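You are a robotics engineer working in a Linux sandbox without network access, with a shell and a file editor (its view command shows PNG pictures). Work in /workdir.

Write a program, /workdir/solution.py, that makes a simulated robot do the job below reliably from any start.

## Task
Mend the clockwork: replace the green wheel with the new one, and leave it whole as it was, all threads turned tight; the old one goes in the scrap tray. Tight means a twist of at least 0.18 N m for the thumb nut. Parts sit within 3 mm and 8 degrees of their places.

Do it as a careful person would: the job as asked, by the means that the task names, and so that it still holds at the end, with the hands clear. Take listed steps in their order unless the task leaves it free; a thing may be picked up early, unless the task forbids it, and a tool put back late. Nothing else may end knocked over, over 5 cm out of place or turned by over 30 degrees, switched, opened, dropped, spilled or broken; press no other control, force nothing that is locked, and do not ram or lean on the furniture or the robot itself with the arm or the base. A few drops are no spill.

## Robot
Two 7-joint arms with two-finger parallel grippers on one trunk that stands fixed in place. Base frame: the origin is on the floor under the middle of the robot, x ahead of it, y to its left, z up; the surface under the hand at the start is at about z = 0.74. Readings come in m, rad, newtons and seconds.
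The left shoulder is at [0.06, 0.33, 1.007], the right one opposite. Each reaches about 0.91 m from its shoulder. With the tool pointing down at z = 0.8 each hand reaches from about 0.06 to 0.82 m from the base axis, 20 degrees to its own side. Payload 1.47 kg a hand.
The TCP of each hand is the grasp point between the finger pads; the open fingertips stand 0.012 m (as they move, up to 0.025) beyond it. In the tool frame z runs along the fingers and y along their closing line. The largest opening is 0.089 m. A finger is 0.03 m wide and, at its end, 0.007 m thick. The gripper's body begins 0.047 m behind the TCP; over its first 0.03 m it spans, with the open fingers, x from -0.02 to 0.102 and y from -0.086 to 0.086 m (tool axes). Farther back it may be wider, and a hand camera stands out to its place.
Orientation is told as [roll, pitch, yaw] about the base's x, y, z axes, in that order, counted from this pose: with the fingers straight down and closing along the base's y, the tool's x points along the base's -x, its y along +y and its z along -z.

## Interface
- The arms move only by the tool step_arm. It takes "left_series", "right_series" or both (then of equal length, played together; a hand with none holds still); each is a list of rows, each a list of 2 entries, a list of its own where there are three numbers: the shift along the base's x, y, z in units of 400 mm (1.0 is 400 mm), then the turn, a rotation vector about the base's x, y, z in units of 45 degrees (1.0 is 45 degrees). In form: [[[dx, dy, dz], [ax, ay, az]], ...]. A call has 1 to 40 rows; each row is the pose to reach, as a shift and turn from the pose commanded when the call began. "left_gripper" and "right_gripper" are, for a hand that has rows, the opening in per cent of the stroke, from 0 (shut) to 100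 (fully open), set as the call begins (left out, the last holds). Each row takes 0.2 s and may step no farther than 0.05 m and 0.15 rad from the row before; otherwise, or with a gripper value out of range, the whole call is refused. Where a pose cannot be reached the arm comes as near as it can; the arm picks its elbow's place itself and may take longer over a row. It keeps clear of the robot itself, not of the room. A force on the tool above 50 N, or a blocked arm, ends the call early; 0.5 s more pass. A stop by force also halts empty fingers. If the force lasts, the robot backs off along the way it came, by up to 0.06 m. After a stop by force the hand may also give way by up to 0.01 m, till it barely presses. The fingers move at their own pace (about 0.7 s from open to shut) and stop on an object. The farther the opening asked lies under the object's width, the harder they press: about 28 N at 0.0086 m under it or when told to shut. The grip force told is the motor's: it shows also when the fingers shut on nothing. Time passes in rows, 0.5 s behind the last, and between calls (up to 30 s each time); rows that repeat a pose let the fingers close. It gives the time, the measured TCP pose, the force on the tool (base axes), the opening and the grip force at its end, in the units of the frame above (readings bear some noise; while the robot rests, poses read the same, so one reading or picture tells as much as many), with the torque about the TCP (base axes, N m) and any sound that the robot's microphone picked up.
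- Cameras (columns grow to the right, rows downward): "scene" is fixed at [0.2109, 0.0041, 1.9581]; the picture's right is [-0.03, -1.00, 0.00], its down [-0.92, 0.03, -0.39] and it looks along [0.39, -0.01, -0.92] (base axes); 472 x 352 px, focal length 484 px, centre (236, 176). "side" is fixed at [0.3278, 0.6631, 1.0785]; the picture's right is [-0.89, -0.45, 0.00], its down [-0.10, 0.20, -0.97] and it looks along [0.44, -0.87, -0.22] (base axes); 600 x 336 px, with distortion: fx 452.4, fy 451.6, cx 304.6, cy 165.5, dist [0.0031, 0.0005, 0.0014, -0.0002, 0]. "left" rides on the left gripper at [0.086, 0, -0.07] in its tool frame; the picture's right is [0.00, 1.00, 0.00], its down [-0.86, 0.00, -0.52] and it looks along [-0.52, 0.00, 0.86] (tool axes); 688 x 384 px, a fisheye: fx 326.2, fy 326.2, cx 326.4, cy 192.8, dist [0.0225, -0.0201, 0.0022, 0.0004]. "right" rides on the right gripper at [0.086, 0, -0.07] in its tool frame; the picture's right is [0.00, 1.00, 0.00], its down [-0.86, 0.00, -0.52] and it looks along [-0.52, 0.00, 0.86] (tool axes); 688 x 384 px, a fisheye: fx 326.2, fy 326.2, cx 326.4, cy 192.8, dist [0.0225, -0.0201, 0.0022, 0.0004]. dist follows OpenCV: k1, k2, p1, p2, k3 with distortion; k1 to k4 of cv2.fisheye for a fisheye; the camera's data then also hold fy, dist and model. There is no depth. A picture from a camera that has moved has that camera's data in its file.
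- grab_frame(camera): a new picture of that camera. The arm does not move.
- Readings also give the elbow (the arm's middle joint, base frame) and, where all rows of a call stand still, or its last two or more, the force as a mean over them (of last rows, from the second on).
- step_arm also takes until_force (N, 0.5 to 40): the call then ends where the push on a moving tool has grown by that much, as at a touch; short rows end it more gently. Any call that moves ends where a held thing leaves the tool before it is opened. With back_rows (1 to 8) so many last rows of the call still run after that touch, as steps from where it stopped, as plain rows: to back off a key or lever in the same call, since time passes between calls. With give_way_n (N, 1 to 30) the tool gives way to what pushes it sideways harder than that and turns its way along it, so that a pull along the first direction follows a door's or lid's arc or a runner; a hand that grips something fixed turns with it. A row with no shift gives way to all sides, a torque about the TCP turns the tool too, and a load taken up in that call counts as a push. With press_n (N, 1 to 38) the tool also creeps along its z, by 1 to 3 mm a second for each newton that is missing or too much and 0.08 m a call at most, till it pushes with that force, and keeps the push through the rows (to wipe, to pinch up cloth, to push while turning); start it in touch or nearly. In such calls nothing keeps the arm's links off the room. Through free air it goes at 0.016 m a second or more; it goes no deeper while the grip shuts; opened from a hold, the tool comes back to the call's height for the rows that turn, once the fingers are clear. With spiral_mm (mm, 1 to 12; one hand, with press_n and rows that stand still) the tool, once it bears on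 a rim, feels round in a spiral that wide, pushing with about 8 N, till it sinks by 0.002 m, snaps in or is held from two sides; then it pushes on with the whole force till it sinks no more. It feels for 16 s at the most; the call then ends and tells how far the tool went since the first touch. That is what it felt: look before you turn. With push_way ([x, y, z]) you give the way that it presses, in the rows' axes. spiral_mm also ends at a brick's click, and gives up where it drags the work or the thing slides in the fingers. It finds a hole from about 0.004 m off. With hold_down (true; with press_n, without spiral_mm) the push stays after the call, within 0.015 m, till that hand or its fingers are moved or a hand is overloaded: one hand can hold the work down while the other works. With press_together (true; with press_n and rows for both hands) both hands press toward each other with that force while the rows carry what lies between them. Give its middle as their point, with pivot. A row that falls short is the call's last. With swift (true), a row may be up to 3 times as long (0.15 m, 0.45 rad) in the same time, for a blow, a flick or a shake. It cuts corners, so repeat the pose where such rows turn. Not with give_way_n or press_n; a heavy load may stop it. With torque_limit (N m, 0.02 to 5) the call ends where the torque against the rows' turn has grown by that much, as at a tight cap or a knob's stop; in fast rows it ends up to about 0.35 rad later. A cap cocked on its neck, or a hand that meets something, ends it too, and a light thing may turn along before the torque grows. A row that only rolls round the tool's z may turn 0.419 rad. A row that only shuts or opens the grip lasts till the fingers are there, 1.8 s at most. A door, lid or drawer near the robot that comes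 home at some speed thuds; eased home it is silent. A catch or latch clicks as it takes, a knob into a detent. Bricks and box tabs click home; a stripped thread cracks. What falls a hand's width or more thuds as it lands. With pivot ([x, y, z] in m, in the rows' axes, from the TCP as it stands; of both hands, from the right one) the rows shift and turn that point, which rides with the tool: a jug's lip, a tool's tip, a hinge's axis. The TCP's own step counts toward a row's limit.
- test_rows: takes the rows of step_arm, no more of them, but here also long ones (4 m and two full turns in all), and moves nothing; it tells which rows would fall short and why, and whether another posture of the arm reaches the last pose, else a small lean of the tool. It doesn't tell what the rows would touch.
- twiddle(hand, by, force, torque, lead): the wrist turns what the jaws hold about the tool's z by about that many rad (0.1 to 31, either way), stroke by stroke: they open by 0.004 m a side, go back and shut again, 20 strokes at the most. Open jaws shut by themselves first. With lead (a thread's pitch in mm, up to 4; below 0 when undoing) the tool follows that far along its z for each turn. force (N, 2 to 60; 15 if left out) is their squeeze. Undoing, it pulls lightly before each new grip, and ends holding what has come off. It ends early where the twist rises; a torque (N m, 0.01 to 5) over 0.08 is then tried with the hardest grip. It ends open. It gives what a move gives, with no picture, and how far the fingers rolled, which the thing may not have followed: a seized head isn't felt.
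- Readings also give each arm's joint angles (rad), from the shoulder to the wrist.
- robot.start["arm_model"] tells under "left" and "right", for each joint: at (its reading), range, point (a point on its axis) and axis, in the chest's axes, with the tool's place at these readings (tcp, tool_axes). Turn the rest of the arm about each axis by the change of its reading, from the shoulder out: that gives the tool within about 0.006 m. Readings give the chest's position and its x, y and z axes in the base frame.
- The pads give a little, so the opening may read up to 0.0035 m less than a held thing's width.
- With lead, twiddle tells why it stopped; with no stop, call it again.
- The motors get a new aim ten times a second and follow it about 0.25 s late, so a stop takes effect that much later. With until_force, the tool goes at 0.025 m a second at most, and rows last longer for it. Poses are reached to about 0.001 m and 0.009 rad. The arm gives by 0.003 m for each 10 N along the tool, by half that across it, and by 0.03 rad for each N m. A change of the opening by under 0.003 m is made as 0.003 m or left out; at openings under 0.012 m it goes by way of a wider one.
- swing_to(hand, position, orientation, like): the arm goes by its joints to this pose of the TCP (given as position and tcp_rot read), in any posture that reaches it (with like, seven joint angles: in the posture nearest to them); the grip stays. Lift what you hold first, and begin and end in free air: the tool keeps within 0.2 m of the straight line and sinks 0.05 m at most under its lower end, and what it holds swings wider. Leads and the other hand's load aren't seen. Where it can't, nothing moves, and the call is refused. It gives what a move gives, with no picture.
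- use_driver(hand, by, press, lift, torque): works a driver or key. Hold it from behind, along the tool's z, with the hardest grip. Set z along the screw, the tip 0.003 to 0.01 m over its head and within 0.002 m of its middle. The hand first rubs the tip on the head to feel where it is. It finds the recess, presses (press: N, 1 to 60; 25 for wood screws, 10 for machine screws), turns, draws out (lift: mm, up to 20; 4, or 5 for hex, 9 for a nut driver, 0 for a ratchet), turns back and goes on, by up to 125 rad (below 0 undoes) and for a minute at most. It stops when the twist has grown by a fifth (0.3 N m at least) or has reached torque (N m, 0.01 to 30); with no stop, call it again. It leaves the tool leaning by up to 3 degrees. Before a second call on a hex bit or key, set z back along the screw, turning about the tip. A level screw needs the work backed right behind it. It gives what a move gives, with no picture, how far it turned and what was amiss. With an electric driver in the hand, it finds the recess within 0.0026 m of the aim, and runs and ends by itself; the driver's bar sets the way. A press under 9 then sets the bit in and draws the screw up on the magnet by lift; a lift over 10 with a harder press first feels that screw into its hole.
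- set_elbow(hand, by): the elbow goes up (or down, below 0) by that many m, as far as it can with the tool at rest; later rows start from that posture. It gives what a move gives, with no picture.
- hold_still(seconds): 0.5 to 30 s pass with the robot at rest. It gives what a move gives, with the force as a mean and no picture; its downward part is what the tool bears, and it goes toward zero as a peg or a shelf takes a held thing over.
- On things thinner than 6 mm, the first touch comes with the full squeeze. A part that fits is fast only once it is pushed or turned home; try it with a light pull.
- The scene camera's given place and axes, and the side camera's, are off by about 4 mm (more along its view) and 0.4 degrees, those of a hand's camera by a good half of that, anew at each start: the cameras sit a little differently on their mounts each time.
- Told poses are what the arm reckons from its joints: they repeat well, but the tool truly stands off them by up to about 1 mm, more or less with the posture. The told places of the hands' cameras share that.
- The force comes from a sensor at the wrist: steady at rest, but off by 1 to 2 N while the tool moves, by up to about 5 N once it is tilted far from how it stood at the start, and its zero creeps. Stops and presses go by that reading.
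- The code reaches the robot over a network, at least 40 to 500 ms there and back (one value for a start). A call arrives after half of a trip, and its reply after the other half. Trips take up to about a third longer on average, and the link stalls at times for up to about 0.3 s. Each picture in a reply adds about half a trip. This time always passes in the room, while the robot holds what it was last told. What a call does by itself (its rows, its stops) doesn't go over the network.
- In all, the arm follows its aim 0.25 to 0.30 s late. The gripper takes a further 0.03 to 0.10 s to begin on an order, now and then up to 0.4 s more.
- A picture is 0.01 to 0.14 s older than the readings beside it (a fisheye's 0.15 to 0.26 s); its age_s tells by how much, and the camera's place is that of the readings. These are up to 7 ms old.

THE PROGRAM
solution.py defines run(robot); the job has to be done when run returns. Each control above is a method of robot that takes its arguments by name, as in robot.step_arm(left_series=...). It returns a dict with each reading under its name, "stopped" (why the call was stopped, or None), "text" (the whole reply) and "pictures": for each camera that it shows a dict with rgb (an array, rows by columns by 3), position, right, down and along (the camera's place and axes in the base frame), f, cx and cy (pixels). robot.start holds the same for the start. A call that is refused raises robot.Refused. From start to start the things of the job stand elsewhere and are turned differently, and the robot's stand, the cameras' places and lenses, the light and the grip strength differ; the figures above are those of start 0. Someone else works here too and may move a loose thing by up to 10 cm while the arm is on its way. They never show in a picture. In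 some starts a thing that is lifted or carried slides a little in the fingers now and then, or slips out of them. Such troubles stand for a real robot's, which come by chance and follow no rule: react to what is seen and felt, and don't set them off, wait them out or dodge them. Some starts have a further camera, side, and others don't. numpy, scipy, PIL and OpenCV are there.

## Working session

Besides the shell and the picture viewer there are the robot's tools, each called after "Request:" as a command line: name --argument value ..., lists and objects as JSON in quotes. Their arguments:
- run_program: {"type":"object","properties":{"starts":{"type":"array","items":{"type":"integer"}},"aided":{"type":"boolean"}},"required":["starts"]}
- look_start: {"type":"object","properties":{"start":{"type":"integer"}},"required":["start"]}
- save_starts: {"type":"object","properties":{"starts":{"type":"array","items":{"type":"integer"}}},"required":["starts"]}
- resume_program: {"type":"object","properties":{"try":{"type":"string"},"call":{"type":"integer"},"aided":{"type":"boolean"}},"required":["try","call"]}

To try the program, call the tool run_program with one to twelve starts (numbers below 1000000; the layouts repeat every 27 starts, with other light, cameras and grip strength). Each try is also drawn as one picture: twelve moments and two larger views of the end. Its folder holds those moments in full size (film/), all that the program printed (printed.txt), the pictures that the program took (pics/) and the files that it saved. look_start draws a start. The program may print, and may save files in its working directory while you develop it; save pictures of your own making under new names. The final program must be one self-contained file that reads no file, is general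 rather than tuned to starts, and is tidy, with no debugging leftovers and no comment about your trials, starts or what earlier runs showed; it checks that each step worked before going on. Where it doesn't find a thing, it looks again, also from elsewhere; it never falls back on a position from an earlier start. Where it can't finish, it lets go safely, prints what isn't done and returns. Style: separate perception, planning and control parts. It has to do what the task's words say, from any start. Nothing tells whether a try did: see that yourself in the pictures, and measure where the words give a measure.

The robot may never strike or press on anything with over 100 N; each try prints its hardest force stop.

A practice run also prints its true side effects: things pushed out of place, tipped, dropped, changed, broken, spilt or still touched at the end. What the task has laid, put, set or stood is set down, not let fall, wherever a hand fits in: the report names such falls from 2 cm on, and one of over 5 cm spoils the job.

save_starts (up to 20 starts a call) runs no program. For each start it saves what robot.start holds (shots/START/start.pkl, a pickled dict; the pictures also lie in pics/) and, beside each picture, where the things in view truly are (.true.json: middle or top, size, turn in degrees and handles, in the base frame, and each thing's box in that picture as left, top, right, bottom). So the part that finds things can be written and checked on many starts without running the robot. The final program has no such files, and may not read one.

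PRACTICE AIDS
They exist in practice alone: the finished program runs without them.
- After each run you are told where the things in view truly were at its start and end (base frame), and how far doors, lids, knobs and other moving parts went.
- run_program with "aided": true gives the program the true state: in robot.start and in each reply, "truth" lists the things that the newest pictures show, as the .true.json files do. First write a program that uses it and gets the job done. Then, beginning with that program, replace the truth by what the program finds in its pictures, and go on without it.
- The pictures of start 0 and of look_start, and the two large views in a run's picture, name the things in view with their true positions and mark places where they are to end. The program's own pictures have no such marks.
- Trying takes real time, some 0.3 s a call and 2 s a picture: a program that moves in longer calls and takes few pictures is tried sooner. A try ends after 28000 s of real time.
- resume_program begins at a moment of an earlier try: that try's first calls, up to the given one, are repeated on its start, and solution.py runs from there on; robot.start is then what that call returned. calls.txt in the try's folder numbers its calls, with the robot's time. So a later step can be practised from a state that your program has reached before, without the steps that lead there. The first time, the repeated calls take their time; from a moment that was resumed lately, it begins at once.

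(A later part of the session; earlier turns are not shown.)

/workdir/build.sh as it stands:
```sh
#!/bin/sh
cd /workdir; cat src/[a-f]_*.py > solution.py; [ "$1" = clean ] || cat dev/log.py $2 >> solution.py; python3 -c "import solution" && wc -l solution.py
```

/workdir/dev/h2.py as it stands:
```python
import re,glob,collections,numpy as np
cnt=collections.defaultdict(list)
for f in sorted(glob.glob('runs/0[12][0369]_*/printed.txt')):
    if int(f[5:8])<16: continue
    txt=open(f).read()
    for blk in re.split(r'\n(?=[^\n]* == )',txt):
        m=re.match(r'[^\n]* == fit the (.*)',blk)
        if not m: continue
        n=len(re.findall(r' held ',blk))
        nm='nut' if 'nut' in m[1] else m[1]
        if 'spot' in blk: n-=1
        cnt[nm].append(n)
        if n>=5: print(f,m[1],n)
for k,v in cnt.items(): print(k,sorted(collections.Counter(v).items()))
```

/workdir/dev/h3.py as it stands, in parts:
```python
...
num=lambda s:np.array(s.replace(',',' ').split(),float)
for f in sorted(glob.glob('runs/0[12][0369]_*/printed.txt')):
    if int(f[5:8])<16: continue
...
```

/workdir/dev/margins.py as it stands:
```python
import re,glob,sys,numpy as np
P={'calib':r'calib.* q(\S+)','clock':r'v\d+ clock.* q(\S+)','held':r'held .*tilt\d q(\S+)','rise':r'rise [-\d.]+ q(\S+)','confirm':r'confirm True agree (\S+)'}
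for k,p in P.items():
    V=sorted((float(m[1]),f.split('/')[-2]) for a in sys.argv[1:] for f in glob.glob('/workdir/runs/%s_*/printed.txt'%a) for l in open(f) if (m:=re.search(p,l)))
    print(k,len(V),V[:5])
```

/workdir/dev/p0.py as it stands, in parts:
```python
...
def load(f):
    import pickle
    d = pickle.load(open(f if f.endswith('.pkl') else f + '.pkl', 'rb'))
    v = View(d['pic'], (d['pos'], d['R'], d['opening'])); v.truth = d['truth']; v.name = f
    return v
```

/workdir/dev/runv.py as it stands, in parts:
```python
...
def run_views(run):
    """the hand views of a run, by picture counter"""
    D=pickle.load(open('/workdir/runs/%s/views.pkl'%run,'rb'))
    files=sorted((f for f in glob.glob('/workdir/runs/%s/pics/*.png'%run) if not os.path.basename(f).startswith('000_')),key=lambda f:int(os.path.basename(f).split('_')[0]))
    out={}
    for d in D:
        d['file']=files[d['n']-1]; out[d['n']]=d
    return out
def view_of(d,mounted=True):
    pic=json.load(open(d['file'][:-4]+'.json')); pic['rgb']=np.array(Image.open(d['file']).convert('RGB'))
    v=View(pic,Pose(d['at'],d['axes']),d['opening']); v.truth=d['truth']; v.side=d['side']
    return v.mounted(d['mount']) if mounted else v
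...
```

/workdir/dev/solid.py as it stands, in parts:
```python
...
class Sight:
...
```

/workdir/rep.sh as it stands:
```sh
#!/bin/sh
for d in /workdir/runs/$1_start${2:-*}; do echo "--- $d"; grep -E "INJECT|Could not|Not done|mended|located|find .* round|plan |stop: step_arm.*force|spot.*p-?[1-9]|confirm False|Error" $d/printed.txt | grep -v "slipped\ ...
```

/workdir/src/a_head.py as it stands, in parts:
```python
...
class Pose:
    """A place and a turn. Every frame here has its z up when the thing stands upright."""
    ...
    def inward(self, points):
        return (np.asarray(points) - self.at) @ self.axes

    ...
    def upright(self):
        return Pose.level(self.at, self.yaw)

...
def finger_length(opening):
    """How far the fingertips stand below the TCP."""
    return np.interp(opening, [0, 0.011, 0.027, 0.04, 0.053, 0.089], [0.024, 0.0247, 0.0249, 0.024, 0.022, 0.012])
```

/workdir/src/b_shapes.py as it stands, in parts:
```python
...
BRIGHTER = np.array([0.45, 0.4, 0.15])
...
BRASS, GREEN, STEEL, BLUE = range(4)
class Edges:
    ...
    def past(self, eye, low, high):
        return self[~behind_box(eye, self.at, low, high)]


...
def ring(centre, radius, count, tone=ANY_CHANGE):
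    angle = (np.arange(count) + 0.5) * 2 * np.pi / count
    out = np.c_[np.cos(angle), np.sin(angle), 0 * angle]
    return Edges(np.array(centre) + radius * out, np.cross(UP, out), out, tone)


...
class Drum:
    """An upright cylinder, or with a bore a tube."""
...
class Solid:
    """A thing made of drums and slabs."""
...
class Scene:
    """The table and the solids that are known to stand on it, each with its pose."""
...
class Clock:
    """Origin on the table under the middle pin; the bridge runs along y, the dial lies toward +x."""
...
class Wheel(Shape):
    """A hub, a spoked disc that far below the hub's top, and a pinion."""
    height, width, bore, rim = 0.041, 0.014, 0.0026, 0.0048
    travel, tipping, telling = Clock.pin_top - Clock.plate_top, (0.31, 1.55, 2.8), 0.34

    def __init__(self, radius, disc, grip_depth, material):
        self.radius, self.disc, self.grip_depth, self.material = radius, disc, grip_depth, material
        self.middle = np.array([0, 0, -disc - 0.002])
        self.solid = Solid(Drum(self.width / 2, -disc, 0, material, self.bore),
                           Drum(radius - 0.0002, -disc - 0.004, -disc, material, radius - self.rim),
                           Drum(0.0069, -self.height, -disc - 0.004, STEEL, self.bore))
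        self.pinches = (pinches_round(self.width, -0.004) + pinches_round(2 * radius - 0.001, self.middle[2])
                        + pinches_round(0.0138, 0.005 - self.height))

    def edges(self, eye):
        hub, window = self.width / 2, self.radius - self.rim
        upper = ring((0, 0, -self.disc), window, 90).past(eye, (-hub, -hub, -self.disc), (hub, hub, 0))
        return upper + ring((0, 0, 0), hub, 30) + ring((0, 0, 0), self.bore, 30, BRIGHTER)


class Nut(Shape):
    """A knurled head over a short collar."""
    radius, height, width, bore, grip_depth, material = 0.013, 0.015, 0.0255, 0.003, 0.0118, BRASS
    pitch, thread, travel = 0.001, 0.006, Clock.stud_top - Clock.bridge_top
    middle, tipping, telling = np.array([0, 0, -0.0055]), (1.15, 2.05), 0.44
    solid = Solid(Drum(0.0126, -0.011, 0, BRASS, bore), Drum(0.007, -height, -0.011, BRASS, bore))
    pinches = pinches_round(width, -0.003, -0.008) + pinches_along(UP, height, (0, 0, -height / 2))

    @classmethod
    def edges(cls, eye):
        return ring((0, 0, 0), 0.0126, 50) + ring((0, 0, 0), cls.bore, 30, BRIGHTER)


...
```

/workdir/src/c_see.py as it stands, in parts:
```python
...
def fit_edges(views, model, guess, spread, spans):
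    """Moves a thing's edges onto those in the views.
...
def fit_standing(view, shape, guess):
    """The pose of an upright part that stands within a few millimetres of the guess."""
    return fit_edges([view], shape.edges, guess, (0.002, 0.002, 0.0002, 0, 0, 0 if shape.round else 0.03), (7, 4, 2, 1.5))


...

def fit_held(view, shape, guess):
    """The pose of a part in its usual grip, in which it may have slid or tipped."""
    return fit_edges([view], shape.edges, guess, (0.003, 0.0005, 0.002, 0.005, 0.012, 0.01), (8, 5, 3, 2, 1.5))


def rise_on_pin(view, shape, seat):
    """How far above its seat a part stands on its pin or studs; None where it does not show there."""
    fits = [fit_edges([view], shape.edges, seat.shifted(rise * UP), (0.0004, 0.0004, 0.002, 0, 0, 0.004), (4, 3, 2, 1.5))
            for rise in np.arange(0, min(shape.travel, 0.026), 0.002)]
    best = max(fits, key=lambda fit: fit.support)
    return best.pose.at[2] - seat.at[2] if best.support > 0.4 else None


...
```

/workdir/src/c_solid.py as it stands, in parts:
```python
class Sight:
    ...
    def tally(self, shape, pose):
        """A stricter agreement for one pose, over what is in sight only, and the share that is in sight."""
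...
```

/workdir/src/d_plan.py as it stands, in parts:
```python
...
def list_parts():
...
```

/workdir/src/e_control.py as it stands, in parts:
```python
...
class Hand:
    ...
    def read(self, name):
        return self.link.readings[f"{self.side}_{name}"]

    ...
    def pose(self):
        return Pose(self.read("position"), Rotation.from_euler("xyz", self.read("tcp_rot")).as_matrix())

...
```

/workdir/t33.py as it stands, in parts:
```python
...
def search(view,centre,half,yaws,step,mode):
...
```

```bash
cd /workdir && sed -i 's/q(\[\\d.\]+) \\\[(\[^\\\]\]\*)\\\] T/q([\\d.]+) (?:n\\d+ )?\\[([^\\]]*)\\] T/' dev/h3.py && grep -c 'n\\d+ )?' dev/h3.py; python3 dev/h3.py; python3 - <<'EOF'
import pickle,numpy as np
R=pickle.load(open('/tmp/R.pkl','rb'))
for n,v in R.items():
    r=np.array(v,float); f=r[r[:,0]==0]
    print(n,len(f),'y',np.polyfit(f[:,4],f[:,2],1).round(2),np.corrcoef(f[:,4],f[:,2])[0,1].round(2),'x',np.polyfit(f[:,3],f[:,1],1).round(2),np.corrcoef(f[:,3],f[:,1])[0,1].round(2))
    # success against the offset along the hand's x
    for lo,hi in ((-2,-0.6),(-0.6,-0.2),(-0.2,0.2),(0.2,0.6),(0.6,2)):
        g=r[(r[:,7]>=lo)&(r[:,7]<hi)]; print('   off x',lo,hi,len(g),g[:,6].mean().round(2) if len(g) else '')
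EOF
```

```text
1
new wheel 25 miss [ 0.57 -0.17] [0.35 0.32] d [-0.89  0.02  0.92] [0.55 0.39 0.46]
  side 1 23 [ 0.53 -0.17] [0.32 0.33] [-0.9   0.02  0.96]
  side -1 2 [ 1.02 -0.1 ] [0.34 0.25] [-0.74  0.05  0.45]
  slope miss_x on dz,dx [ 0.19 -0.09  0.31]
  ok offs [-0.3   0.13] fail offs [-0.27 -0.03]
steel wheel 22 miss [ 1.03 -0.13] [0.39 0.44] d [-0.9   0.03  0.85] [0.56 0.46 0.55]
  side 1 17 [ 0.92 -0.21] [0.32 0.41] [-0.77  0.07  0.72]
  side -1 5 [1.39 0.16] [0.38 0.41] [-1.36 -0.1   1.3 ]
  slope miss_x on dz,dx [ 0.28 -0.32  0.5 ]
  ok offs [-0.32  0.06] fail offs [-0.05 -0.02]
nut 52 miss [ 0.99 -0.12] [0.39 0.48] d [-1.15  0.11  1.2 ] [0.45 0.45 0.52]
  side 1 32 [ 1.03 -0.25] [0.39 0.45] [-1.32  0.08  1.35]
  side -1 20 [0.93 0.07] [0.38 0.45] [-0.87  0.15  0.95]
  slope miss_x on dz,dx [ 0.08 -0.28  0.58]
  ok offs [-0.6   0.12] fail offs [ 0.03 -0.17]
new wheel 25 y [ 0.34 -0.17] 0.42 x [-0.13  0.45] -0.21
   off x -2 -0.6 5 0.8
   off x -0.6 -0.2 18 0.72
   off x -0.2 0.2 11 0.73
   off x 0.2 0.6 0 
   off x 0.6 2 0 
steel wheel 22 y [-0.27 -0.12] -0.28 x [-0.41  0.65] -0.59
   off x -2 -0.6 4 0.75
   off x -0.6 -0.2 14 0.86
   off x -0.2 0.2 11 0.64
   off x 0.2 0.6 1 0.0
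   off x 0.6 2 1 0.0
nut 52 y [ 0.38 -0.17] 0.36 x [-0.31  0.63] -0.36
   off x -2 -0.6 37 0.76
   off x -0.6 -0.2 38 0.39
   off x -0.2 0.2 25 0.36
   off x 0.2 0.6 18 0.0
   off x 0.6 2 14 0.0
```

```bash
cd /workdir && cat > dev/h4.py <<'EOF'
exec(open('/workdir/dev/runv.py').read())
import collections
shapes={p.name:p.shape for p in list_parts()}
cases=collections.defaultdict(list)
for run in sorted(os.listdir('/workdir/runs')):
    if not run.startswith('026'): continue
    V=run_views(run)
    txt=open('/workdir/runs/%s/printed.txt'%run).read()
    for m in re.finditer(r'v(\d+) held .* q([\d.]+)',txt):
        d=V[int(m[1])]
        if float(m[2])<0.6 or d['load']=='bridge' or Pose(d['at'],d['axes']).tilt>0.05: continue
        cases['nut' if 'nut' in d['load'] else d['load']].append((view_of(d),shapes[d['load']]))
sp=(0.003, 0.0005, 0.002, 0.005, 0.012, 0.01)
def ev(name,model):
    out=[]
    for v,sh in cases[name]:
        g=Pose((0,0,-(finger_length(sh.width)-sh.grip_depth)))
        f=fit_edges([v],model,v.hand@g,sp,(8,5,3,2,1.5))
        out.append([*((v.hand.inward(f.pose.at)-g.at)*1e3),f.support*10])
    out=np.array(out); return out.mean(0),out.std(0)
for r,b in product((0.0126,0.01275,0.0129),(0.003,0.0028)):
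    print('nut',r,b,*ev('nut',lambda eye:ring((0,0,0),r,50)+ring((0,0,0),b,30,BRIGHTER)))
for name in ('new wheel','steel wheel','green wheel'):
  sh=shapes[name]
  for dw,dh,db in ((0,0,0),(0.0002,0,0),(0.0004,0,0),(-0.0002,0,0),(0,0.0002,0),(0.0002,0.0002,0),(0,0,0.0002)):
    def model(eye):
        hub,window=sh.width/2+dh,sh.radius-sh.rim+dw
        upper = ring((0, 0, -sh.disc), window, 90).past(eye, (-hub, -hub, -sh.disc), (hub, hub, 0))
        return upper + ring((0, 0, 0), hub, 30) + ring((0, 0, 0), sh.bore+db, 30, BRIGHTER)
    print(name,dw,dh,db,*ev(name,model))
EOF
python3 dev/h4.py
```

```text
nut 0.0126 0.003 [-1.34  0.05  1.19  9.09] [0.53 0.45 0.42 0.53]
nut 0.0126 0.0028 [-1.39  0.08  1.23  8.54] [0.57 0.45 0.47 1.08]
nut 0.01275 0.003 [-0.63  0.05  0.51  9.09] [0.52 0.45 0.43 0.53]
nut 0.01275 0.0028 [-0.68  0.08  0.56  8.3 ] [0.51 0.44 0.46 1.14]
nut 0.0129 0.003 [ 0.04  0.05 -0.12  9.06] [0.48 0.44 0.43 0.56]
nut 0.0129 0.0028 [ 0.04  0.08 -0.12  8.02] [0.5  0.43 0.46 1.32]
new wheel 0 0 0 [-0.81 -0.11  1.22  7.95] [0.62 0.46 0.45 0.27]
new wheel 0.0002 0 0 [-0.25 -0.12  0.69  7.97] [0.61 0.46 0.45 0.29]
new wheel 0.0004 0 0 [ 0.3  -0.12  0.15  8.03] [0.6  0.46 0.45 0.33]
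new wheel -0.0002 0 0 [-1.33 -0.1   1.73  7.94] [0.63 0.46 0.46 0.29]
new wheel 0 0.0002 0 [-0.74 -0.12  1.21  7.92] [0.59 0.46 0.44 0.3 ]
new wheel 0.0002 0.0002 0 [-0.19 -0.12  0.67  7.98] [0.59 0.46 0.44 0.33]
new wheel 0 0 0.0002 [-0.62 -0.11  0.98  7.69] [0.65 0.44 0.49 0.42]
steel wheel 0 0 0 [-0.89  0.2   1.13  8.79] [0.37 0.53 0.4  0.36]
steel wheel 0.0002 0 0 [-0.34  0.19  0.59  8.81] [0.37 0.53 0.39 0.34]
steel wheel 0.0004 0 0 [0.21 0.19 0.06 8.79] [0.36 0.53 0.37 0.32]
steel wheel -0.0002 0 0 [-1.46  0.2   1.68  8.77] [0.39 0.53 0.42 0.39]
steel wheel 0 0.0002 0 [-0.81  0.19  1.08  8.63] [0.4  0.54 0.46 0.37]
steel wheel 0.0002 0.0002 0 [-0.27  0.19  0.55  8.66] [0.39 0.55 0.42 0.37]
steel wheel 0 0 0.0002 [-0.66  0.2   0.85  8.74] [0.37 0.52 0.45 0.5 ]
green wheel 0 0 0 [-0.87 -0.    1.03  7.77] [0.41 0.46 0.32 0.94]
green wheel 0.0002 0 0 [-0.32 -0.01  0.51  7.74] [0.41 0.46 0.32 0.93]
green wheel 0.0004 0 0 [ 0.23 -0.   -0.01  7.64] [0.41 0.46 0.33 0.91]
green wheel -0.0002 0 0 [-1.41 -0.    1.54  7.78] [0.42 0.46 0.32 0.91]
green wheel 0 0.0002 0 [-0.75 -0.01  0.88  7.63] [0.42 0.45 0.32 1.06]
green wheel 0.0002 0.0002 0 [-0.21 -0.01  0.38  7.71] [0.42 0.46 0.32 0.97]
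green wheel 0 0 0.0002 [-0.81 -0.01  0.97  7.79] [0.42 0.46 0.34 0.9 ]
```

```bash
cd /workdir && cp -r src src_v4 && python3 - <<'EOF'
import re
p='src/b_shapes.py'; s=open(p).read()
s=s.replace("0.041, 0.014, 0.0026, 0.0048","0.041, 0.014, 0.0026, 0.0045")
s=s.replace("solid = Solid(Drum(0.0126, -0.011, 0, BRASS, bore)","solid = Solid(Drum(0.0128, -0.011, 0, BRASS, bore)")
s=s.replace("ring((0, 0, 0), 0.0126, 50)","ring((0, 0, 0), 0.0128, 50)")
open(p,'w').write(s)
p='src/c_see.py'; s=open(p).read()
old=s[s.index("def fit_held"):s.index("def rise_on_pin")]
new='''def fit_held(view, shape, guess):
    """The pose of a part in its usual grip, in which it may have slid or tipped."""
    usual, *slid = (fit_edges([view], shape.edges, guess @ Pose((x, 0, z)), (0.003, 0.0005, 0.002, 0.005, 0.012, 0.01), (8, 5, 3, 2, 1.5))
                    for x, z in ((0, 0), (0, -0.004), (0, -0.008), (0.004, -0.002), (-0.004, -0.002)))
    best = max(slid, key=lambda fit: fit.support)
    return best if best.support > usual.support + 0.1 else usual


'''
new='''def fit_held(view, shape, guess):
    """The pose of a part in its usual grip, in which it may have slid or tipped."""
    spread = (0.003, 0.0005, 0.002, 0.005, 0.012, 0.01)
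    usual, *slid = (fit_edges([view], shape.edges, guess @ Pose((x, 0, z)), spread, (8, 5, 3, 2, 1.5))
                    for x, z in ((0, 0), (0, -0.004), (0, -0.008), (0.004, -0.002), (-0.004, -0.002)))
    best = max(slid, key=lambda fit: fit.support)
    return best if best.support > usual.support + 0.1 else usual


'''
s=s.replace(old,new); open(p,'w').write(s)
EOF
cat > dev/h5.py <<'EOF'
exec(open('/workdir/dev/runv.py').read())
import collections
P={p.name:p for p in list_parts()}
res=collections.defaultdict(list)
for run in sorted(os.listdir('/workdir/runs')):
    if not run.startswith('026'): continue
    V=run_views(run)
    txt=open('/workdir/runs/%s/printed.txt'%run).read()
    name=None
    for l in txt.split('\n'):
        m=re.search(r'== .*?the (left thumb nut|right thumb nut|bridge|steel wheel|green wheel|new wheel)',l)
        if m: name=m[1]
        m=re.search(r'v(\d+) confirm True agree ([\d.]+)',l)
        if m:
            d=V[int(m[1])]; v=view_of(d); v.wood=d['wood']; sh=P[name].shape
            pose=Pose(*[q for q in d['parts'] if q[0]==name][0][1])
            if pose.tilt>0.05: continue
            seen=fit_standing(v,sh,pose).pose
            a=Sight(v,Scene([(Clock.solid,Pose(*d['clock']))])).tally(sh,seen)[0]
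            res[name.split()[-1] if 'nut' in name else name].append((float(m[2]),a))
        m=re.search(r'v(\d+) held .* q([\d.]+)',l)
        if m and Pose(V[int(m[1])]['at'],V[int(m[1])]['axes']).tilt<0.05:
            d=V[int(m[1])]; v=view_of(d); sh=P[d['load']].shape
            g=Pose((0,0,-(finger_length(sh.width)-sh.grip_depth)),Pose(*d['held']).upright().axes)
            f=fit_held(v,sh,v.hand@g); dd=(v.hand.inward(f.pose.at)-g.at)*1e3
            if abs(dd).max()>1.5 or f.support<0.6: print(run,m[1],d['load'],dd,round(f.support,2))
for k,v in res.items(): print(k,len(v),np.mean(v,0),np.min(v,0))
EOF
python3 dev/h5.py
```

```text
026_start1000 59 left thumb nut [-0.64  1.64  0.14] 0.94
026_start1006 41 bridge [-0.4   0.45  1.49] 0.37
026_start1006 58 bridge [0.11 0.59 3.27] 0.28
026_start1010 27 right thumb nut [-0.06  0.07 -6.21] 0.9
nut 27 [1.05 1.07] [0.96 0.98]
bridge 14 [0.83 0.83] [0.78 0.78]
steel wheel 14 [0.54 0.56] [0.49 0.53]
green wheel 10 [0.55 0.6 ] [0.52 0.56]
new wheel 7 [0.57 0.6 ] [0.55 0.57]
```

```bash
cd /workdir && ./build.sh
```

```text
1939 solution.py
```

Request:
run_program --starts '[2001,2003,2005,2009,2012,2015,2018,2022]' --aided true

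```text
start 2001: the program ran to its end; ended at 809 s after 497 calls; force stops 0; side effects: none; picture: runs/027_start2001/film.png
truly, at the start (base frame, m): spring barrel middle [0.555, -0.007, 0.786], turned -90.0 degrees; new wheel middle [0.433, 0.088, 0.76], turned -150.0 degrees; steel wheel middle [0.555, -0.079, 0.786], turned -90.0 degrees; clock bridge middle [0.555, -0.045, 0.817], turned -90.0 degrees; thumb nut middle [0.555, 0.036, 0.82], turned -90.0 degrees; thumb nut middle [0.555, -0.126, 0.82], turned -90.0 degrees; green wheel middle [0.555, -0.045, 0.786], turned -90.0 degrees; scrap tray inside top [0.61, -0.27, 0.744], turned -90.0 degrees; wheel stand middle [0.548, 0.128, 0.756], turned -96.0 degrees; blue plug middle [0.474, 0.367, 0.747], turned 180.0 degrees; yellow plug middle [0.419, 0.372, 0.747], turned 180.0 degrees; clock frame middle [0.585, -0.045, 0.782], turned -90.0 degrees; green plug middle [0.369, 0.417, 0.747], turned 180.0 degrees; red plug middle [0.524, 0.427, 0.747], turned 180.0 degrees; scrap tray middle [0.61, -0.27, 0.751], turned -90.0 degrees; clock leaflet middle [0.797, 0.065, 0.873], turned -93.0 degrees
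truly, at the end (base frame, m): spring barrel middle [0.555, -0.007, 0.786], turned -90.0 degrees; new wheel middle [0.555, -0.045, 0.786], turned -154.0 degrees; steel wheel middle [0.555, -0.079, 0.786], turned -85.0 degrees; clock bridge middle [0.555, -0.045, 0.817], turned -90.0 degrees; thumb nut middle [0.555, 0.036, 0.82], turned 0.0 degrees; thumb nut middle [0.555, -0.126, 0.82], turned 102.0 degrees; green wheel middle [0.609, -0.273, 0.764], turned -87.0 degrees; scrap tray inside top [0.61, -0.27, 0.744], turned -90.0 degrees; green plug middle [0.369, 0.417, 0.747], turned 180.0 degrees; yellow plug middle [0.419, 0.372, 0.747], turned 180.0 degrees; blue plug middle [0.474, 0.367, 0.747], turned 180.0 degrees; red plug middle [0.524, 0.427, 0.747], turned 180.0 degrees; scrap tray middle [0.61, -0.27, 0.751], turned -90.0 degrees; wheel stand middle [0.548, 0.128, 0.756], turned -96.0 degrees
                                                                                                                                                                                                                                                                                                                                                                                                                                                                                                                                                                                                                                                                                                                                                                                                                                                                                                                                                                                                                                                                                                                                                                                                                                                                                                                                                                                                                                                                                                                                    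                                                                                                                                                                                                                                                                                                                                                                                                                                                                                                                                                                                                                                                                                                                                                                                                                                                                                                                                                                                                                                                              .

start 2003: the program ran to its end; ended at 872 s after 492 calls; force stops 0; side effects: none; picture: runs/027_start2003/film.png
truly, at the start (base frame, m): spring barrel middle [0.655, 0.093, 0.786], turned -90.0 degrees; new wheel middle [0.609, 0.212, 0.772], turned 90.0 degrees; steel wheel middle [0.655, 0.021, 0.786], turned -90.0 degrees; clock bridge middle [0.655, 0.055, 0.817], turned -90.0 degrees; thumb nut middle [0.655, 0.136, 0.82], turned -90.0 degrees; thumb nut middle [0.655, -0.026, 0.82], turned -90.0 degrees; green wheel middle [0.655, 0.055, 0.786], turned -90.0 degrees; scrap tray inside top [0.71, -0.17, 0.744], turned -90.0 degrees; wheel stand middle [0.638, 0.252, 0.756], turned -69.0 degrees; clock frame middle [0.685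, 0.055, 0.782], turned -90.0 degrees; yellow plug middle [0.519, 0.472, 0.747], turned 180.0 degrees; blue plug middle [0.574, 0.467, 0.747], turned 180.0 degrees; green plug middle [0.469, 0.517, 0.747], turned 180.0 degrees
truly, at the end (base frame, m): spring barrel middle [0.655, 0.093, 0.786], turned -90.0 degrees; new wheel middle [0.655, 0.055, 0.786], turned 90.0 degrees; steel wheel middle [0.655, 0.02, 0.786], turned -90.0 degrees; clock bridge middle [0.654, 0.054, 0.817], turned -90.0 degrees; thumb nut middle [0.655, 0.136, 0.82], turned 53.0 degrees; thumb nut middle [0.655, -0.026, 0.82], turned 91.0 degrees; green wheel middle [0.71, -0.173, 0.764], turned -90.0 degrees; scrap tray inside top [0.71, -0.17, 0.744], turned -90.0 degrees; green plug middle [0.469, 0.517, 0.747], turned 180.0 degrees; yellow plug middle [0.519, 0.472, 0.747], turned 180.0 degrees; blue plug middle [0.574, 0.467, 0.747], turned 180.0 degrees; wheel stand middle [0.638, 0.252, 0.756], turned -69.0 degrees; red plug middle [0.624, 0.527, 0.747], turned 180.0 degrees
                                                                                                                                                                                                                                                                                                                                                                                                                                                                                                                                                                                                                                                                                                                                                                                                                                                                                                                                                                                                                                                                                                                                                                                                                                                                                                                                                                       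                                                                                                                                                                                                                                                                                                                                                                                                                                                                                                                                                                                                                                                                                                                                                                                                                                                                                                                                                                                                                                                                                                                                                                                                                           .

start 2005: the program ran to its end; ended at 943 s after 510 calls; force stops 0; side effects: none; picture: runs/027_start2005/film.png
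truly, at the start (base frame, m): spring barrel middle [0.605, 0.193, 0.786], turned -90.0 degrees; new wheel middle [0.7, 0.308, 0.76], turned -171.0 degrees; steel wheel middle [0.605, 0.121, 0.786], turned -90.0 degrees; clock bridge middle [0.605, 0.155, 0.817], turned -90.0 degrees; thumb nut middle [0.605, 0.236, 0.82], turned -90.0 degrees; thumb nut middle [0.605, 0.074, 0.82], turned -90.0 degrees; green wheel middle [0.605, 0.155, 0.786], turned -90.0 degrees; scrap tray inside top [0.66, -0.07, 0.744], turned -90.0 degrees; scrap tray middle [0.66, -0.07, 0.751], turned -90.0 degrees; clock frame middle [0.635, 0.155, 0.782], turned -90.0 degrees; wheel stand middle [0.645, 0.367, 0.756], turned -99.0 degrees
truly, at the end (base frame, m): spring barrel middle [0.605, 0.193, 0.786], turned -90.0 degrees; new wheel middle [0.605, 0.155, 0.786], turned -170.0 degrees; steel wheel middle [0.605, 0.121, 0.786], turned -90.0 degrees; clock bridge middle [0.605, 0.156, 0.817], turned -90.0 degrees; thumb nut middle [0.605, 0.236, 0.82], turned 32.0 degrees; thumb nut middle [0.605, 0.074, 0.82], turned 38.0 degrees; green wheel middle [0.66, -0.074, 0.764], turned -90.0 degrees; scrap tray inside top [0.66, -0.07, 0.744], turned -90.0 degrees; yellow plug middle [0.469, 0.572, 0.747], turned 180.0 degrees; blue plug middle [0.524, 0.567, 0.747], turned 180.0 degrees; wheel stand middle [0.645, 0.367, 0.756], turned -99.0 degrees; clock frame middle [0.635, 0.155, 0.782], turned -90.0 degrees; red plug middle [0.574, 0.627, 0.747], turned 180.0 degrees
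                                                                                                                                                                                                                                                                                                                                                                                                                                                                                                                                                                                                                                                                                                                                                                                                                                                                                                                                                                                                                                                                                                                                                                                                                                                                                                                                                                                                                                                                                                                                                                                                                                                                                                                                                                                                                                                                                                                                                                                                                                                                                                                                                                                                                                                                                                                                                                                                                                                                                                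                                                                                                  .

start 2009: the program ran to its end; ended at 849 s after 469 calls; force stops 0; side effects: none; picture: runs/027_start2009/film.png
truly, at the start (base frame, m): spring barrel middle [0.605, 0.093, 0.786], turned -90.0 degrees; new wheel middle [0.502, 0.131, 0.76], turned 134.0 degrees; steel wheel middle [0.605, 0.021, 0.786], turned -90.0 degrees; clock bridge middle [0.605, 0.055, 0.817], turned -90.0 degrees; thumb nut middle [0.605, 0.136, 0.82], turned -90.0 degrees; thumb nut middle [0.605, -0.026, 0.82], turned -90.0 degrees; green wheel middle [0.605, 0.055, 0.786], turned -90.0 degrees; scrap tray inside top [0.66, -0.17, 0.744], turned -90.0 degrees; scrap tray middle [0.66, -0.17, 0.751], turned -90.0 degrees; wheel stand middle [0.62, 0.265, 0.756], turned -90.0 degrees; clock frame middle [0.635, 0.055, 0.782], turned -90.0 degrees; yellow plug middle [0.469, 0.472, 0.747], turned -180.0 degrees; blue plug middle [0.524, 0.467, 0.747], turned -180.0 degrees
truly, at the end (base frame, m): spring barrel middle [0.605, 0.093, 0.786], turned -90.0 degrees; new wheel middle [0.605, 0.055, 0.786], turned 133.0 degrees; steel wheel middle [0.605, 0.021, 0.786], turned -90.0 degrees; clock bridge middle [0.605, 0.055, 0.817], turned -90.0 degrees; thumb nut middle [0.605, 0.136, 0.82], turned -6.0 degrees; thumb nut middle [0.605, -0.026, 0.82], turned 67.0 degrees; green wheel middle [0.66, -0.172, 0.764], turned -89.0 degrees; scrap tray inside top [0.66, -0.17, 0.744], turned -90.0 degrees; yellow plug middle [0.469, 0.472, 0.747], turned -180.0 degrees; green plug middle [0.419, 0.517, 0.747], turned -180.0 degrees; blue plug middle [0.524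, 0.467, 0.747], turned -180.0 degrees; red plug middle [0.574, 0.527, 0.747], turned -180.0 degrees; wheel stand middle [0.62, 0.265, 0.756], turned -90.0 degrees; scrap tray middle [0.66, -0.17, 0.751], turned -90.0 degrees
                                                                                                                                                                                                                                                                                                                                                                                                                                                                                                                                                                                                                                                                                                                                                                                                                                                                                                                                                                                                                                                                                                                                                                                                                                                                                                                                                                                                                                                                                                                                                                                                                                                                                                                                                                                                                                                                                                                                                                                                                                                                                                                                                                                                                                                              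                                                                                                                                                                                                                                                                                                                                    .

start 2012: the program ran to its end; ended at 851 s after 484 calls; force stops 0; side effects: none; picture: runs/027_start2012/film.png
truly, at the start (base frame, m): spring barrel middle [0.555, 0.093, 0.786], turned -90.0 degrees; new wheel middle [0.612, 0.31, 0.76], turned 46.0 degrees; steel wheel middle [0.555, 0.021, 0.786], turned -90.0 degrees; clock bridge middle [0.555, 0.055, 0.817], turned -90.0 degrees; thumb nut middle [0.555, 0.136, 0.82], turned -90.0 degrees; thumb nut middle [0.555, -0.026, 0.82], turned -90.0 degrees; green wheel middle [0.555, 0.055, 0.786], turned -90.0 degrees; scrap tray inside top [0.61, -0.17, 0.744], turned -90.0 degrees; scrap tray middle [0.61, -0.17, 0.751], turned -90.0 degrees; wheel stand middle [0.575, 0.246, 0.756], turned -107.0 degrees; clock frame middle [0.585, 0.055, 0.782], turned -90.0 degrees; yellow plug middle [0.419, 0.472, 0.747], turned 180.0 degrees; blue plug middle [0.474, 0.467, 0.747], turned 180.0 degrees; green plug middle [0.369, 0.517, 0.747], turned 180.0 degrees
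truly, at the end (base frame, m): spring barrel middle [0.555, 0.093, 0.786], turned -90.0 degrees; new wheel middle [0.555, 0.055, 0.786], turned 46.0 degrees; steel wheel middle [0.555, 0.021, 0.786], turned -90.0 degrees; clock bridge middle [0.554, 0.056, 0.817], turned -90.0 degrees; thumb nut middle [0.555, 0.136, 0.82], turned 63.0 degrees; thumb nut middle [0.554, -0.026, 0.82], turned 81.0 degrees; green wheel middle [0.611, -0.174, 0.764], turned -90.0 degrees; scrap tray inside top [0.61, -0.17, 0.744], turned -90.0 degrees; yellow plug middle [0.419, 0.472, 0.747], turned 180.0 degrees; blue plug middle [0.474, 0.467, 0.747], turned 180.0 degrees; green plug middle [0.369, 0.517, 0.747], turned 180.0 degrees; red plug middle [0.524, 0.527, 0.747], turned 180.0 degrees; wheel stand middle [0.575, 0.246, 0.756], turned -107.0 degrees; scrap tray middle [0.61, -0.17, 0.751], turned -90.0 degrees
                                                                                                                                                                                                                                                                                                                                                                                                                                                                                                                                                                                                                                                                                                                                                                                                                                                                                                                                                                                                                                                                                                                                                                                                                                                                                                                                                                                                                                                                                                                                         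                                                                                                                                                                                                                                                                                                                                                                                                                                                                                                                                                                                                                                                                                                                                                                                                                                                                                                                                                                                                                                                         .

start 2015: the program ran to its end; ended at 869 s after 476 calls; force stops 0; side effects: none; picture: runs/027_start2015/film.png
truly, at the start (base frame, m): spring barrel middle [0.655, -0.007, 0.786], turned -90.0 degrees; new wheel middle [0.544, 0.017, 0.76], turned -134.0 degrees; steel wheel middle [0.655, -0.079, 0.786], turned -90.0 degrees; clock bridge middle [0.655, -0.045, 0.817], turned -90.0 degrees; thumb nut middle [0.655, 0.036, 0.82], turned -90.0 degrees; thumb nut middle [0.655, -0.126, 0.82], turned -90.0 degrees; green wheel middle [0.655, -0.045, 0.786], turned -90.0 degrees; scrap tray inside top [0.71, -0.27, 0.744], turned -90.0 degrees; wheel stand middle [0.67, 0.165, 0.756], turned -90.0 degrees; clock frame middle [0.685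, -0.045, 0.782], turned -90.0 degrees; yellow plug middle [0.519, 0.372, 0.747], turned 180.0 degrees; blue plug middle [0.574, 0.367, 0.747], turned 180.0 degrees; scrap tray middle [0.71, -0.27, 0.751], turned -90.0 degrees; green plug middle [0.469, 0.417, 0.747], turned 180.0 degrees
truly, at the end (base frame, m): spring barrel middle [0.655, -0.007, 0.786], turned -90.0 degrees; new wheel middle [0.655, -0.045, 0.786], turned -134.0 degrees; steel wheel middle [0.655, -0.079, 0.786], turned -90.0 degrees; clock bridge middle [0.656, -0.046, 0.817], turned -90.0 degrees; thumb nut middle [0.655, 0.036, 0.82], turned 56.0 degrees; thumb nut middle [0.655, -0.126, 0.82], turned 86.0 degrees; green wheel middle [0.713, -0.273, 0.764], turned -90.0 degrees; scrap tray inside top [0.71, -0.27, 0.744], turned -90.0 degrees; blue plug middle [0.574, 0.367, 0.747], turned 180.0 degrees; red plug middle [0.624, 0.427, 0.747], turned 180.0 degrees
                                                                                                                                                                                                                                                                                                                                                                                                                                                                                                                                                                                                                                                                                                                                                                                                                                                                                                                                                                                                                                                                                                                                                                                                                                                                                                                                                                                                                                                                                               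                                                                                                                                                                                                                                                                                                                                                                                                                                                                                                                                                                                                                                                                                                                                                                                                                                                                                                                                                                                                                                                                                                   .

start 2018: the program ran to its end; ended at 953 s after 543 calls; force stops 0; side effects: none; picture: runs/027_start2018/film.png
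truly, at the start (base frame, m): spring barrel middle [0.655, 0.093, 0.786], turned -90.0 degrees; new wheel middle [0.635, 0.34, 0.76], turned -127.0 degrees; steel wheel middle [0.655, 0.021, 0.786], turned -90.0 degrees; clock bridge middle [0.655, 0.055, 0.817], turned -90.0 degrees; thumb nut middle [0.655, 0.136, 0.82], turned -90.0 degrees; thumb nut middle [0.655, -0.026, 0.82], turned -90.0 degrees; green wheel middle [0.655, 0.055, 0.786], turned -90.0 degrees; scrap tray inside top [0.71, -0.17, 0.744], turned -90.0 degrees; yellow plug middle [0.519, 0.472, 0.747], turned 180.0 degrees; wheel stand middle [0.67, 0.265, 0.756], turned -90.0 degrees; blue plug middle [0.574, 0.467, 0.747], turned 180.0 degrees; green plug middle [0.469, 0.517, 0.747], turned 180.0 degrees; red plug middle [0.624, 0.527, 0.747], turned 180.0 degrees; clock frame middle [0.685, 0.055, 0.782], turned -90.0 degrees
truly, at the end (base frame, m): spring barrel middle [0.655, 0.093, 0.786], turned -90.0 degrees; new wheel middle [0.655, 0.055, 0.786], turned -126.0 degrees; steel wheel middle [0.655, 0.021, 0.786], turned -91.0 degrees; clock bridge middle [0.654, 0.054, 0.817], turned -90.0 degrees; thumb nut middle [0.655, 0.136, 0.82], turned 49.0 degrees; thumb nut middle [0.655, -0.026, 0.82], turned 95.0 degrees; green wheel middle [0.711, -0.173, 0.764], turned -94.0 degrees; scrap tray inside top [0.71, -0.17, 0.744], turned -90.0 degrees; green plug middle [0.469, 0.517, 0.747], turned 180.0 degrees; yellow plug middle [0.519, 0.472, 0.747], turned 180.0 degrees; blue plug middle [0.574, 0.467, 0.747], turned 180.0 degrees; red plug middle [0.624, 0.527, 0.747], turned 180.0 degrees; wheel stand middle [0.67, 0.265, 0.756], turned -90.0 degrees
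                                                                                                                                                                                                                                                                                                                                                                                                                                                                                                                                                                                                                                                                                                                                                                                                                                                                                                                                                                                                                                                                                                                                                                                                                                                                                                                                                                                                                                                                                                                                                                                                                                                                                                                                                                                                                                                                                                                                                                                                                                                                                                                                                                                                                                                                                                                                                                                                                                                                                                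                                                                                                  .

start 2022: the program ran to its end; ended at 863 s after 508 calls; force stops 0; side effects: none; picture: runs/027_start2022/film.png
truly, at the start (base frame, m): spring barrel middle [0.605, 0.143, 0.786], turned -90.0 degrees; new wheel middle [0.694, 0.299, 0.76], turned -101.0 degrees; steel wheel middle [0.605, 0.071, 0.786], turned -90.0 degrees; clock bridge middle [0.605, 0.105, 0.817], turned -90.0 degrees; thumb nut middle [0.605, 0.186, 0.82], turned -90.0 degrees; thumb nut middle [0.605, 0.024, 0.82], turned -90.0 degrees; green wheel middle [0.605, 0.105, 0.786], turned -90.0 degrees; scrap tray inside top [0.66, -0.12, 0.744], turned -90.0 degrees; scrap tray middle [0.66, -0.12, 0.751], turned -90.0 degrees; clock frame middle [0.635, 0.105, 0.782], turned -90.0 degrees; wheel stand middle [0.624, 0.364, 0.756], turned -94.0 degrees; yellow plug middle [0.469, 0.522, 0.747], turned 180.0 degrees; blue plug middle [0.524, 0.517, 0.747], turned 180.0 degrees
truly, at the end (base frame, m): spring barrel middle [0.605, 0.143, 0.786], turned -90.0 degrees; new wheel middle [0.605, 0.105, 0.786], turned -102.0 degrees; steel wheel middle [0.605, 0.071, 0.786], turned -91.0 degrees; clock bridge middle [0.605, 0.106, 0.817], turned -90.0 degrees; thumb nut middle [0.605, 0.186, 0.82], turned 30.0 degrees; thumb nut middle [0.605, 0.024, 0.82], turned 39.0 degrees; green wheel middle [0.661, -0.123, 0.764], turned -91.0 degrees; scrap tray inside top [0.66, -0.12, 0.744], turned -90.0 degrees; yellow plug middle [0.469, 0.522, 0.747], turned 180.0 degrees; green plug middle [0.419, 0.567, 0.747], turned 180.0 degrees; blue plug middle [0.524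, 0.517, 0.747], turned 180.0 degrees; wheel stand middle [0.624, 0.364, 0.756], turned -94.0 degrees; red plug middle [0.574, 0.577, 0.747], turned 180.0 degrees
                                                                                                                                                                                                                                                                                                                                                                                                                                                                                                                                                                                                                                                                                                                                                                                                                                                                                                                                                                                                                                                                                                                                                                                                                                                                                                                                                                                                                                                                                                                                                                                                                                                                                                                                                                                                                                                                                                                                                                                                                                                                                                                                                                                                                                                                                                                             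                                                                                                                                                                                                                                                                     .
```

```bash
cd /workdir && ./rep.sh 027; python3 dev/margins.py 027; sed -i "s#runs/0\[12\]\[0369\]_\*#runs/027_*#" dev/h2.py dev/h3.py; python3 dev/h2.py; python3 dev/h3.py; grep -h "twist" runs/027_*/printed.txt | grep -v "stop:" | cut -c1-100 | sed 's/.*twist/twist/' | sort | uniq -c | sort -rn | head -20
```

```text
--- /workdir/runs/027_start2001
 61.9 #46 v16 find new wheel round [525.2 154.02] score 0.52 [433.44 88.32 760.68] tilt0 T[0.433, 0.088, 0.76] y-150 tilt0 3s
 78.1 #58 v20 find new wheel round [433.64 88.36] score 0.59 [433.33 87.89 760.97] tilt0 T[0.433, 0.088, 0.76] y-150 tilt0 1s
 78.1 #58 located new wheel standing
The clockwork is mended.
--- /workdir/runs/027_start2003
 66.0 #45 v16 find new wheel round [624.86 254.65] score 0.48 [609.25 212.24 772.44] tilt0 T[0.609, 0.212, 0.772] y90 tilt0 4s
 66.0 #45 located new wheel standing
The clockwork is mended.
--- /workdir/runs/027_start2005
 69.2 #45 v16 find new wheel round [576.61 355.82] score 0.49 [700.07 308.21 760.87] tilt0 T[0.7, 0.308, 0.76] y-171 tilt0 3s
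 87.8 #57 v20 find new wheel round [700.01 308.29] score 0.56 [699.81 308.46 760.89] tilt0 T[0.7, 0.308, 0.76] y-171 tilt0 1s
 87.8 #57 located new wheel standing
The clockwork is mended.
--- /workdir/runs/027_start2009
 59.5 #45 v16 find new wheel round [574.75 253.89] score 0.46 [501.44 129.97 761.33] tilt1 T[0.502, 0.131, 0.76] y134 tilt0 4s
 76.8 #57 v20 find new wheel round [501.82 130.31] score 0.57 [501.28 130.02 761.24] tilt0 T[0.502, 0.131, 0.76] y134 tilt0 1s
 76.8 #57 located new wheel standing
The clockwork is mended.
--- /workdir/runs/027_start2012
 62.6 #45 v16 find new wheel round [525.24 254.93] score 0.59 [611.91 310.23 761.08] tilt0 T[0.612, 0.31, 0.76] y46 tilt0 4s
 80.3 #57 v20 find new wheel round [611.94 310.26] score 0.59 [611.58 310.36 761.13] tilt0 T[0.612, 0.31, 0.76] y46 tilt0 1s
 80.3 #57 located new wheel standing
The clockwork is mended.
--- /workdir/runs/027_start2015
 66.6 #46 v16 find new wheel round [626.4 155.5] score 0.46 [544.97 16.99 762.07] tilt0 T[0.544, 0.017, 0.76] y-134 tilt0 43s
 110.1 #58 v20 find new wheel round [545.03 17.05] score 0.59 [544.21 16.35 760.66] tilt0 T[0.544, 0.017, 0.76] y-134 tilt0 1s
 110.1 #58 located new wheel standing
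The clockwork is mended.
--- /workdir/runs/027_start2018
 65.0 #45 v16 find new wheel round [625.46 254.9 ] score 0.57 [634.63 339.8 760.59] tilt0 T[0.635, 0.34, 0.76] y-127 tilt0 4s
 82.2 #57 v20 find new wheel round [634.69 339.61] score 0.58 [634.46 339.8 760.42] tilt0 T[0.635, 0.34, 0.76] y-127 tilt0 1s
 82.2 #57 located new wheel standing
 634.7 #387 v59 find bridge round [541.7 299.7] score 0.67 [535.88 281.66 748.89] tilt0 T[0.537, 0.281, 0.749] y-105 tilt0 21s
 634.7 #387 located bridge standing
The clockwork is mended.
--- /workdir/runs/027_start2022
 59.5 #45 v16 find new wheel round [575.6 305.51] score 0.57 [693.79 300.01 760.69] tilt0 T[0.694, 0.299, 0.76] y-101 tilt0 4s
 75.7 #57 v20 find new wheel round [693.73 300.08] score 0.57 [694.18 300.22 760.96] tilt0 T[0.694, 0.299, 0.76] y-101 tilt0 1s
 75.7 #57 located new wheel standing
The clockwork is mended.
calib 16 [(0.91, '027_start2022'), (0.92, '027_start2001'), (0.93, '027_start2003'), (0.93, '027_start2015'), (0.94, '027_start2005')]
clock 130 [(0.81, '027_start2003'), (0.86, '027_start2003'), (0.89, '027_start2022'), (0.9, '027_start2003'), (0.9, '027_start2009')]
held 94 [(0.06, '027_start2003'), (0.18, '027_start2012'), (0.2, '027_start2012'), (0.2, '027_start2022'), (0.21, '027_start2005')]
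rise 80 [(0.6, '027_start2015'), (0.62, '027_start2001'), (0.65, '027_start2001'), (0.66, '027_start2012'), (0.67, '027_start2001')]
confirm 81 [(0.54, '027_start2001'), (0.54, '027_start2005'), (0.54, '027_start2018'), (0.55, '027_start2001'), (0.55, '027_start2005')]
new wheel [(1, 6), (2, 1), (4, 1)]
steel wheel [(1, 5), (2, 2), (4, 1)]
bridge [(1, 9)]
nut [(1, 15), (2, 1)]
new wheel 8 miss [-0.41  0.02] [0.31 0.43] d [-0.24  0.15  0.34] [0.46 0.43 0.32]
  side 1 6 [-0.52 -0.09] [0.27 0.37] [-0.32  0.14  0.44]
  side -1 2 [-0.08  0.38] [0.09 0.41] [0.01 0.18 0.05]
  slope miss_x on dz,dx [-0.1  -0.23 -0.43]
  ok offs [0.03 0.03] fail offs [-0.01  0.22]
steel wheel 8 miss [0.06 0.07] [0.45 0.52] d [ 0.08  0.11 -0.46] [0.36 0.37 0.58]
  side 1 6 [-0.1  -0.03] [0.4  0.48] [ 0.18  0.22 -0.57]
  side -1 2 [0.53 0.38] [0.13 0.51] [-0.23 -0.22 -0.15]
  slope miss_x on dz,dx [ 0.37 -0.18  0.24]
  ok offs [-0.12 -0.02] fail offs [-0.41  0.04]
nut 16 miss [ 0.3  -0.07] [0.35 0.28] d [-0.05 -0.04  0.14] [0.51 0.42 0.42]
  side 1 10 [ 0.23 -0.1 ] [0.33 0.27] [-0.11 -0.01  0.27]
  side -1 6 [ 0.42 -0.02] [0.34 0.29] [ 0.06 -0.08 -0.06]
  slope miss_x on dz,dx [-0.02 -0.13  0.29]
  ok offs [-0.05  0.  ] fail offs [-0.11 -0.24]
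      1 twist True z 842.9  {'fingers rolled': 4.189, 'strokes': 5}
      1 twist True z 842.2  {'fingers rolled': 3.368, 'strokes': 5}
      1 twist True z 842.1  {'fingers rolled': 1.204, 'strokes': 4}
      1 twist True z 841.9  {'fingers rolled': 0.646, 'strokes': 2}
      1 twist True z 841.9  {'fingers rolled': 0.471, 'strokes': 2}
      1 twist True z 841.6  {'fingers rolled': 0.349, 'strokes': 2}
      1 twist True z 841.4  {'fingers rolled': 3.735, 'strokes': 5}
      1 twist True z 841.4  {'fingers rolled': 3.019, 'strokes': 4}
      1 twist True z 841.1  {'fingers rolled': 0.175, 'strokes': 2}
      1 twist True z 841.1  {'fingers rolled': 0.035, 'strokes': 2}
      1 twist True z 841.0  {'fingers rolled': 0.471, 'strokes': 2}
      1 twist True z 841.0  {'fingers rolled': 0.279, 'strokes': 2}
      1 twist True z 840.9  {'fingers rolled': 0.367, 'strokes': 2}
      1 twist True z 840.6  {'fingers rolled': 0.017, 'strokes': 2}
      1 twist True z 840.3  {'fingers rolled': 0.524, 'strokes': 2}
      1 twist True z 840.3  {'fingers rolled': 0.297, 'strokes': 2}
```

```bash
cd /workdir && grep -h "slipped" runs/027_*/printed.txt; ./build.sh clean && python3 dev/unused.py && cp -r src src_v5 && md5sum solution.py && grep -n -i -E "truth|open\(|pickle|debug|TODO|start [0-9]" solution.py
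```

```text
Could not fit the bridge yet: the bridge slipped.
1841 solution.py
never read: []
unused in flanks 231 {'eye'}
unused in edges 385 {'eye'}
long lines []
['        print(f"Not done: {left}." if left else "The clockwork is mended.")', '            print(f"Could not {label} yet: {mishap}.")']
de20df3b6ab87b2972c7db04bdc2be4b  solution.py
```

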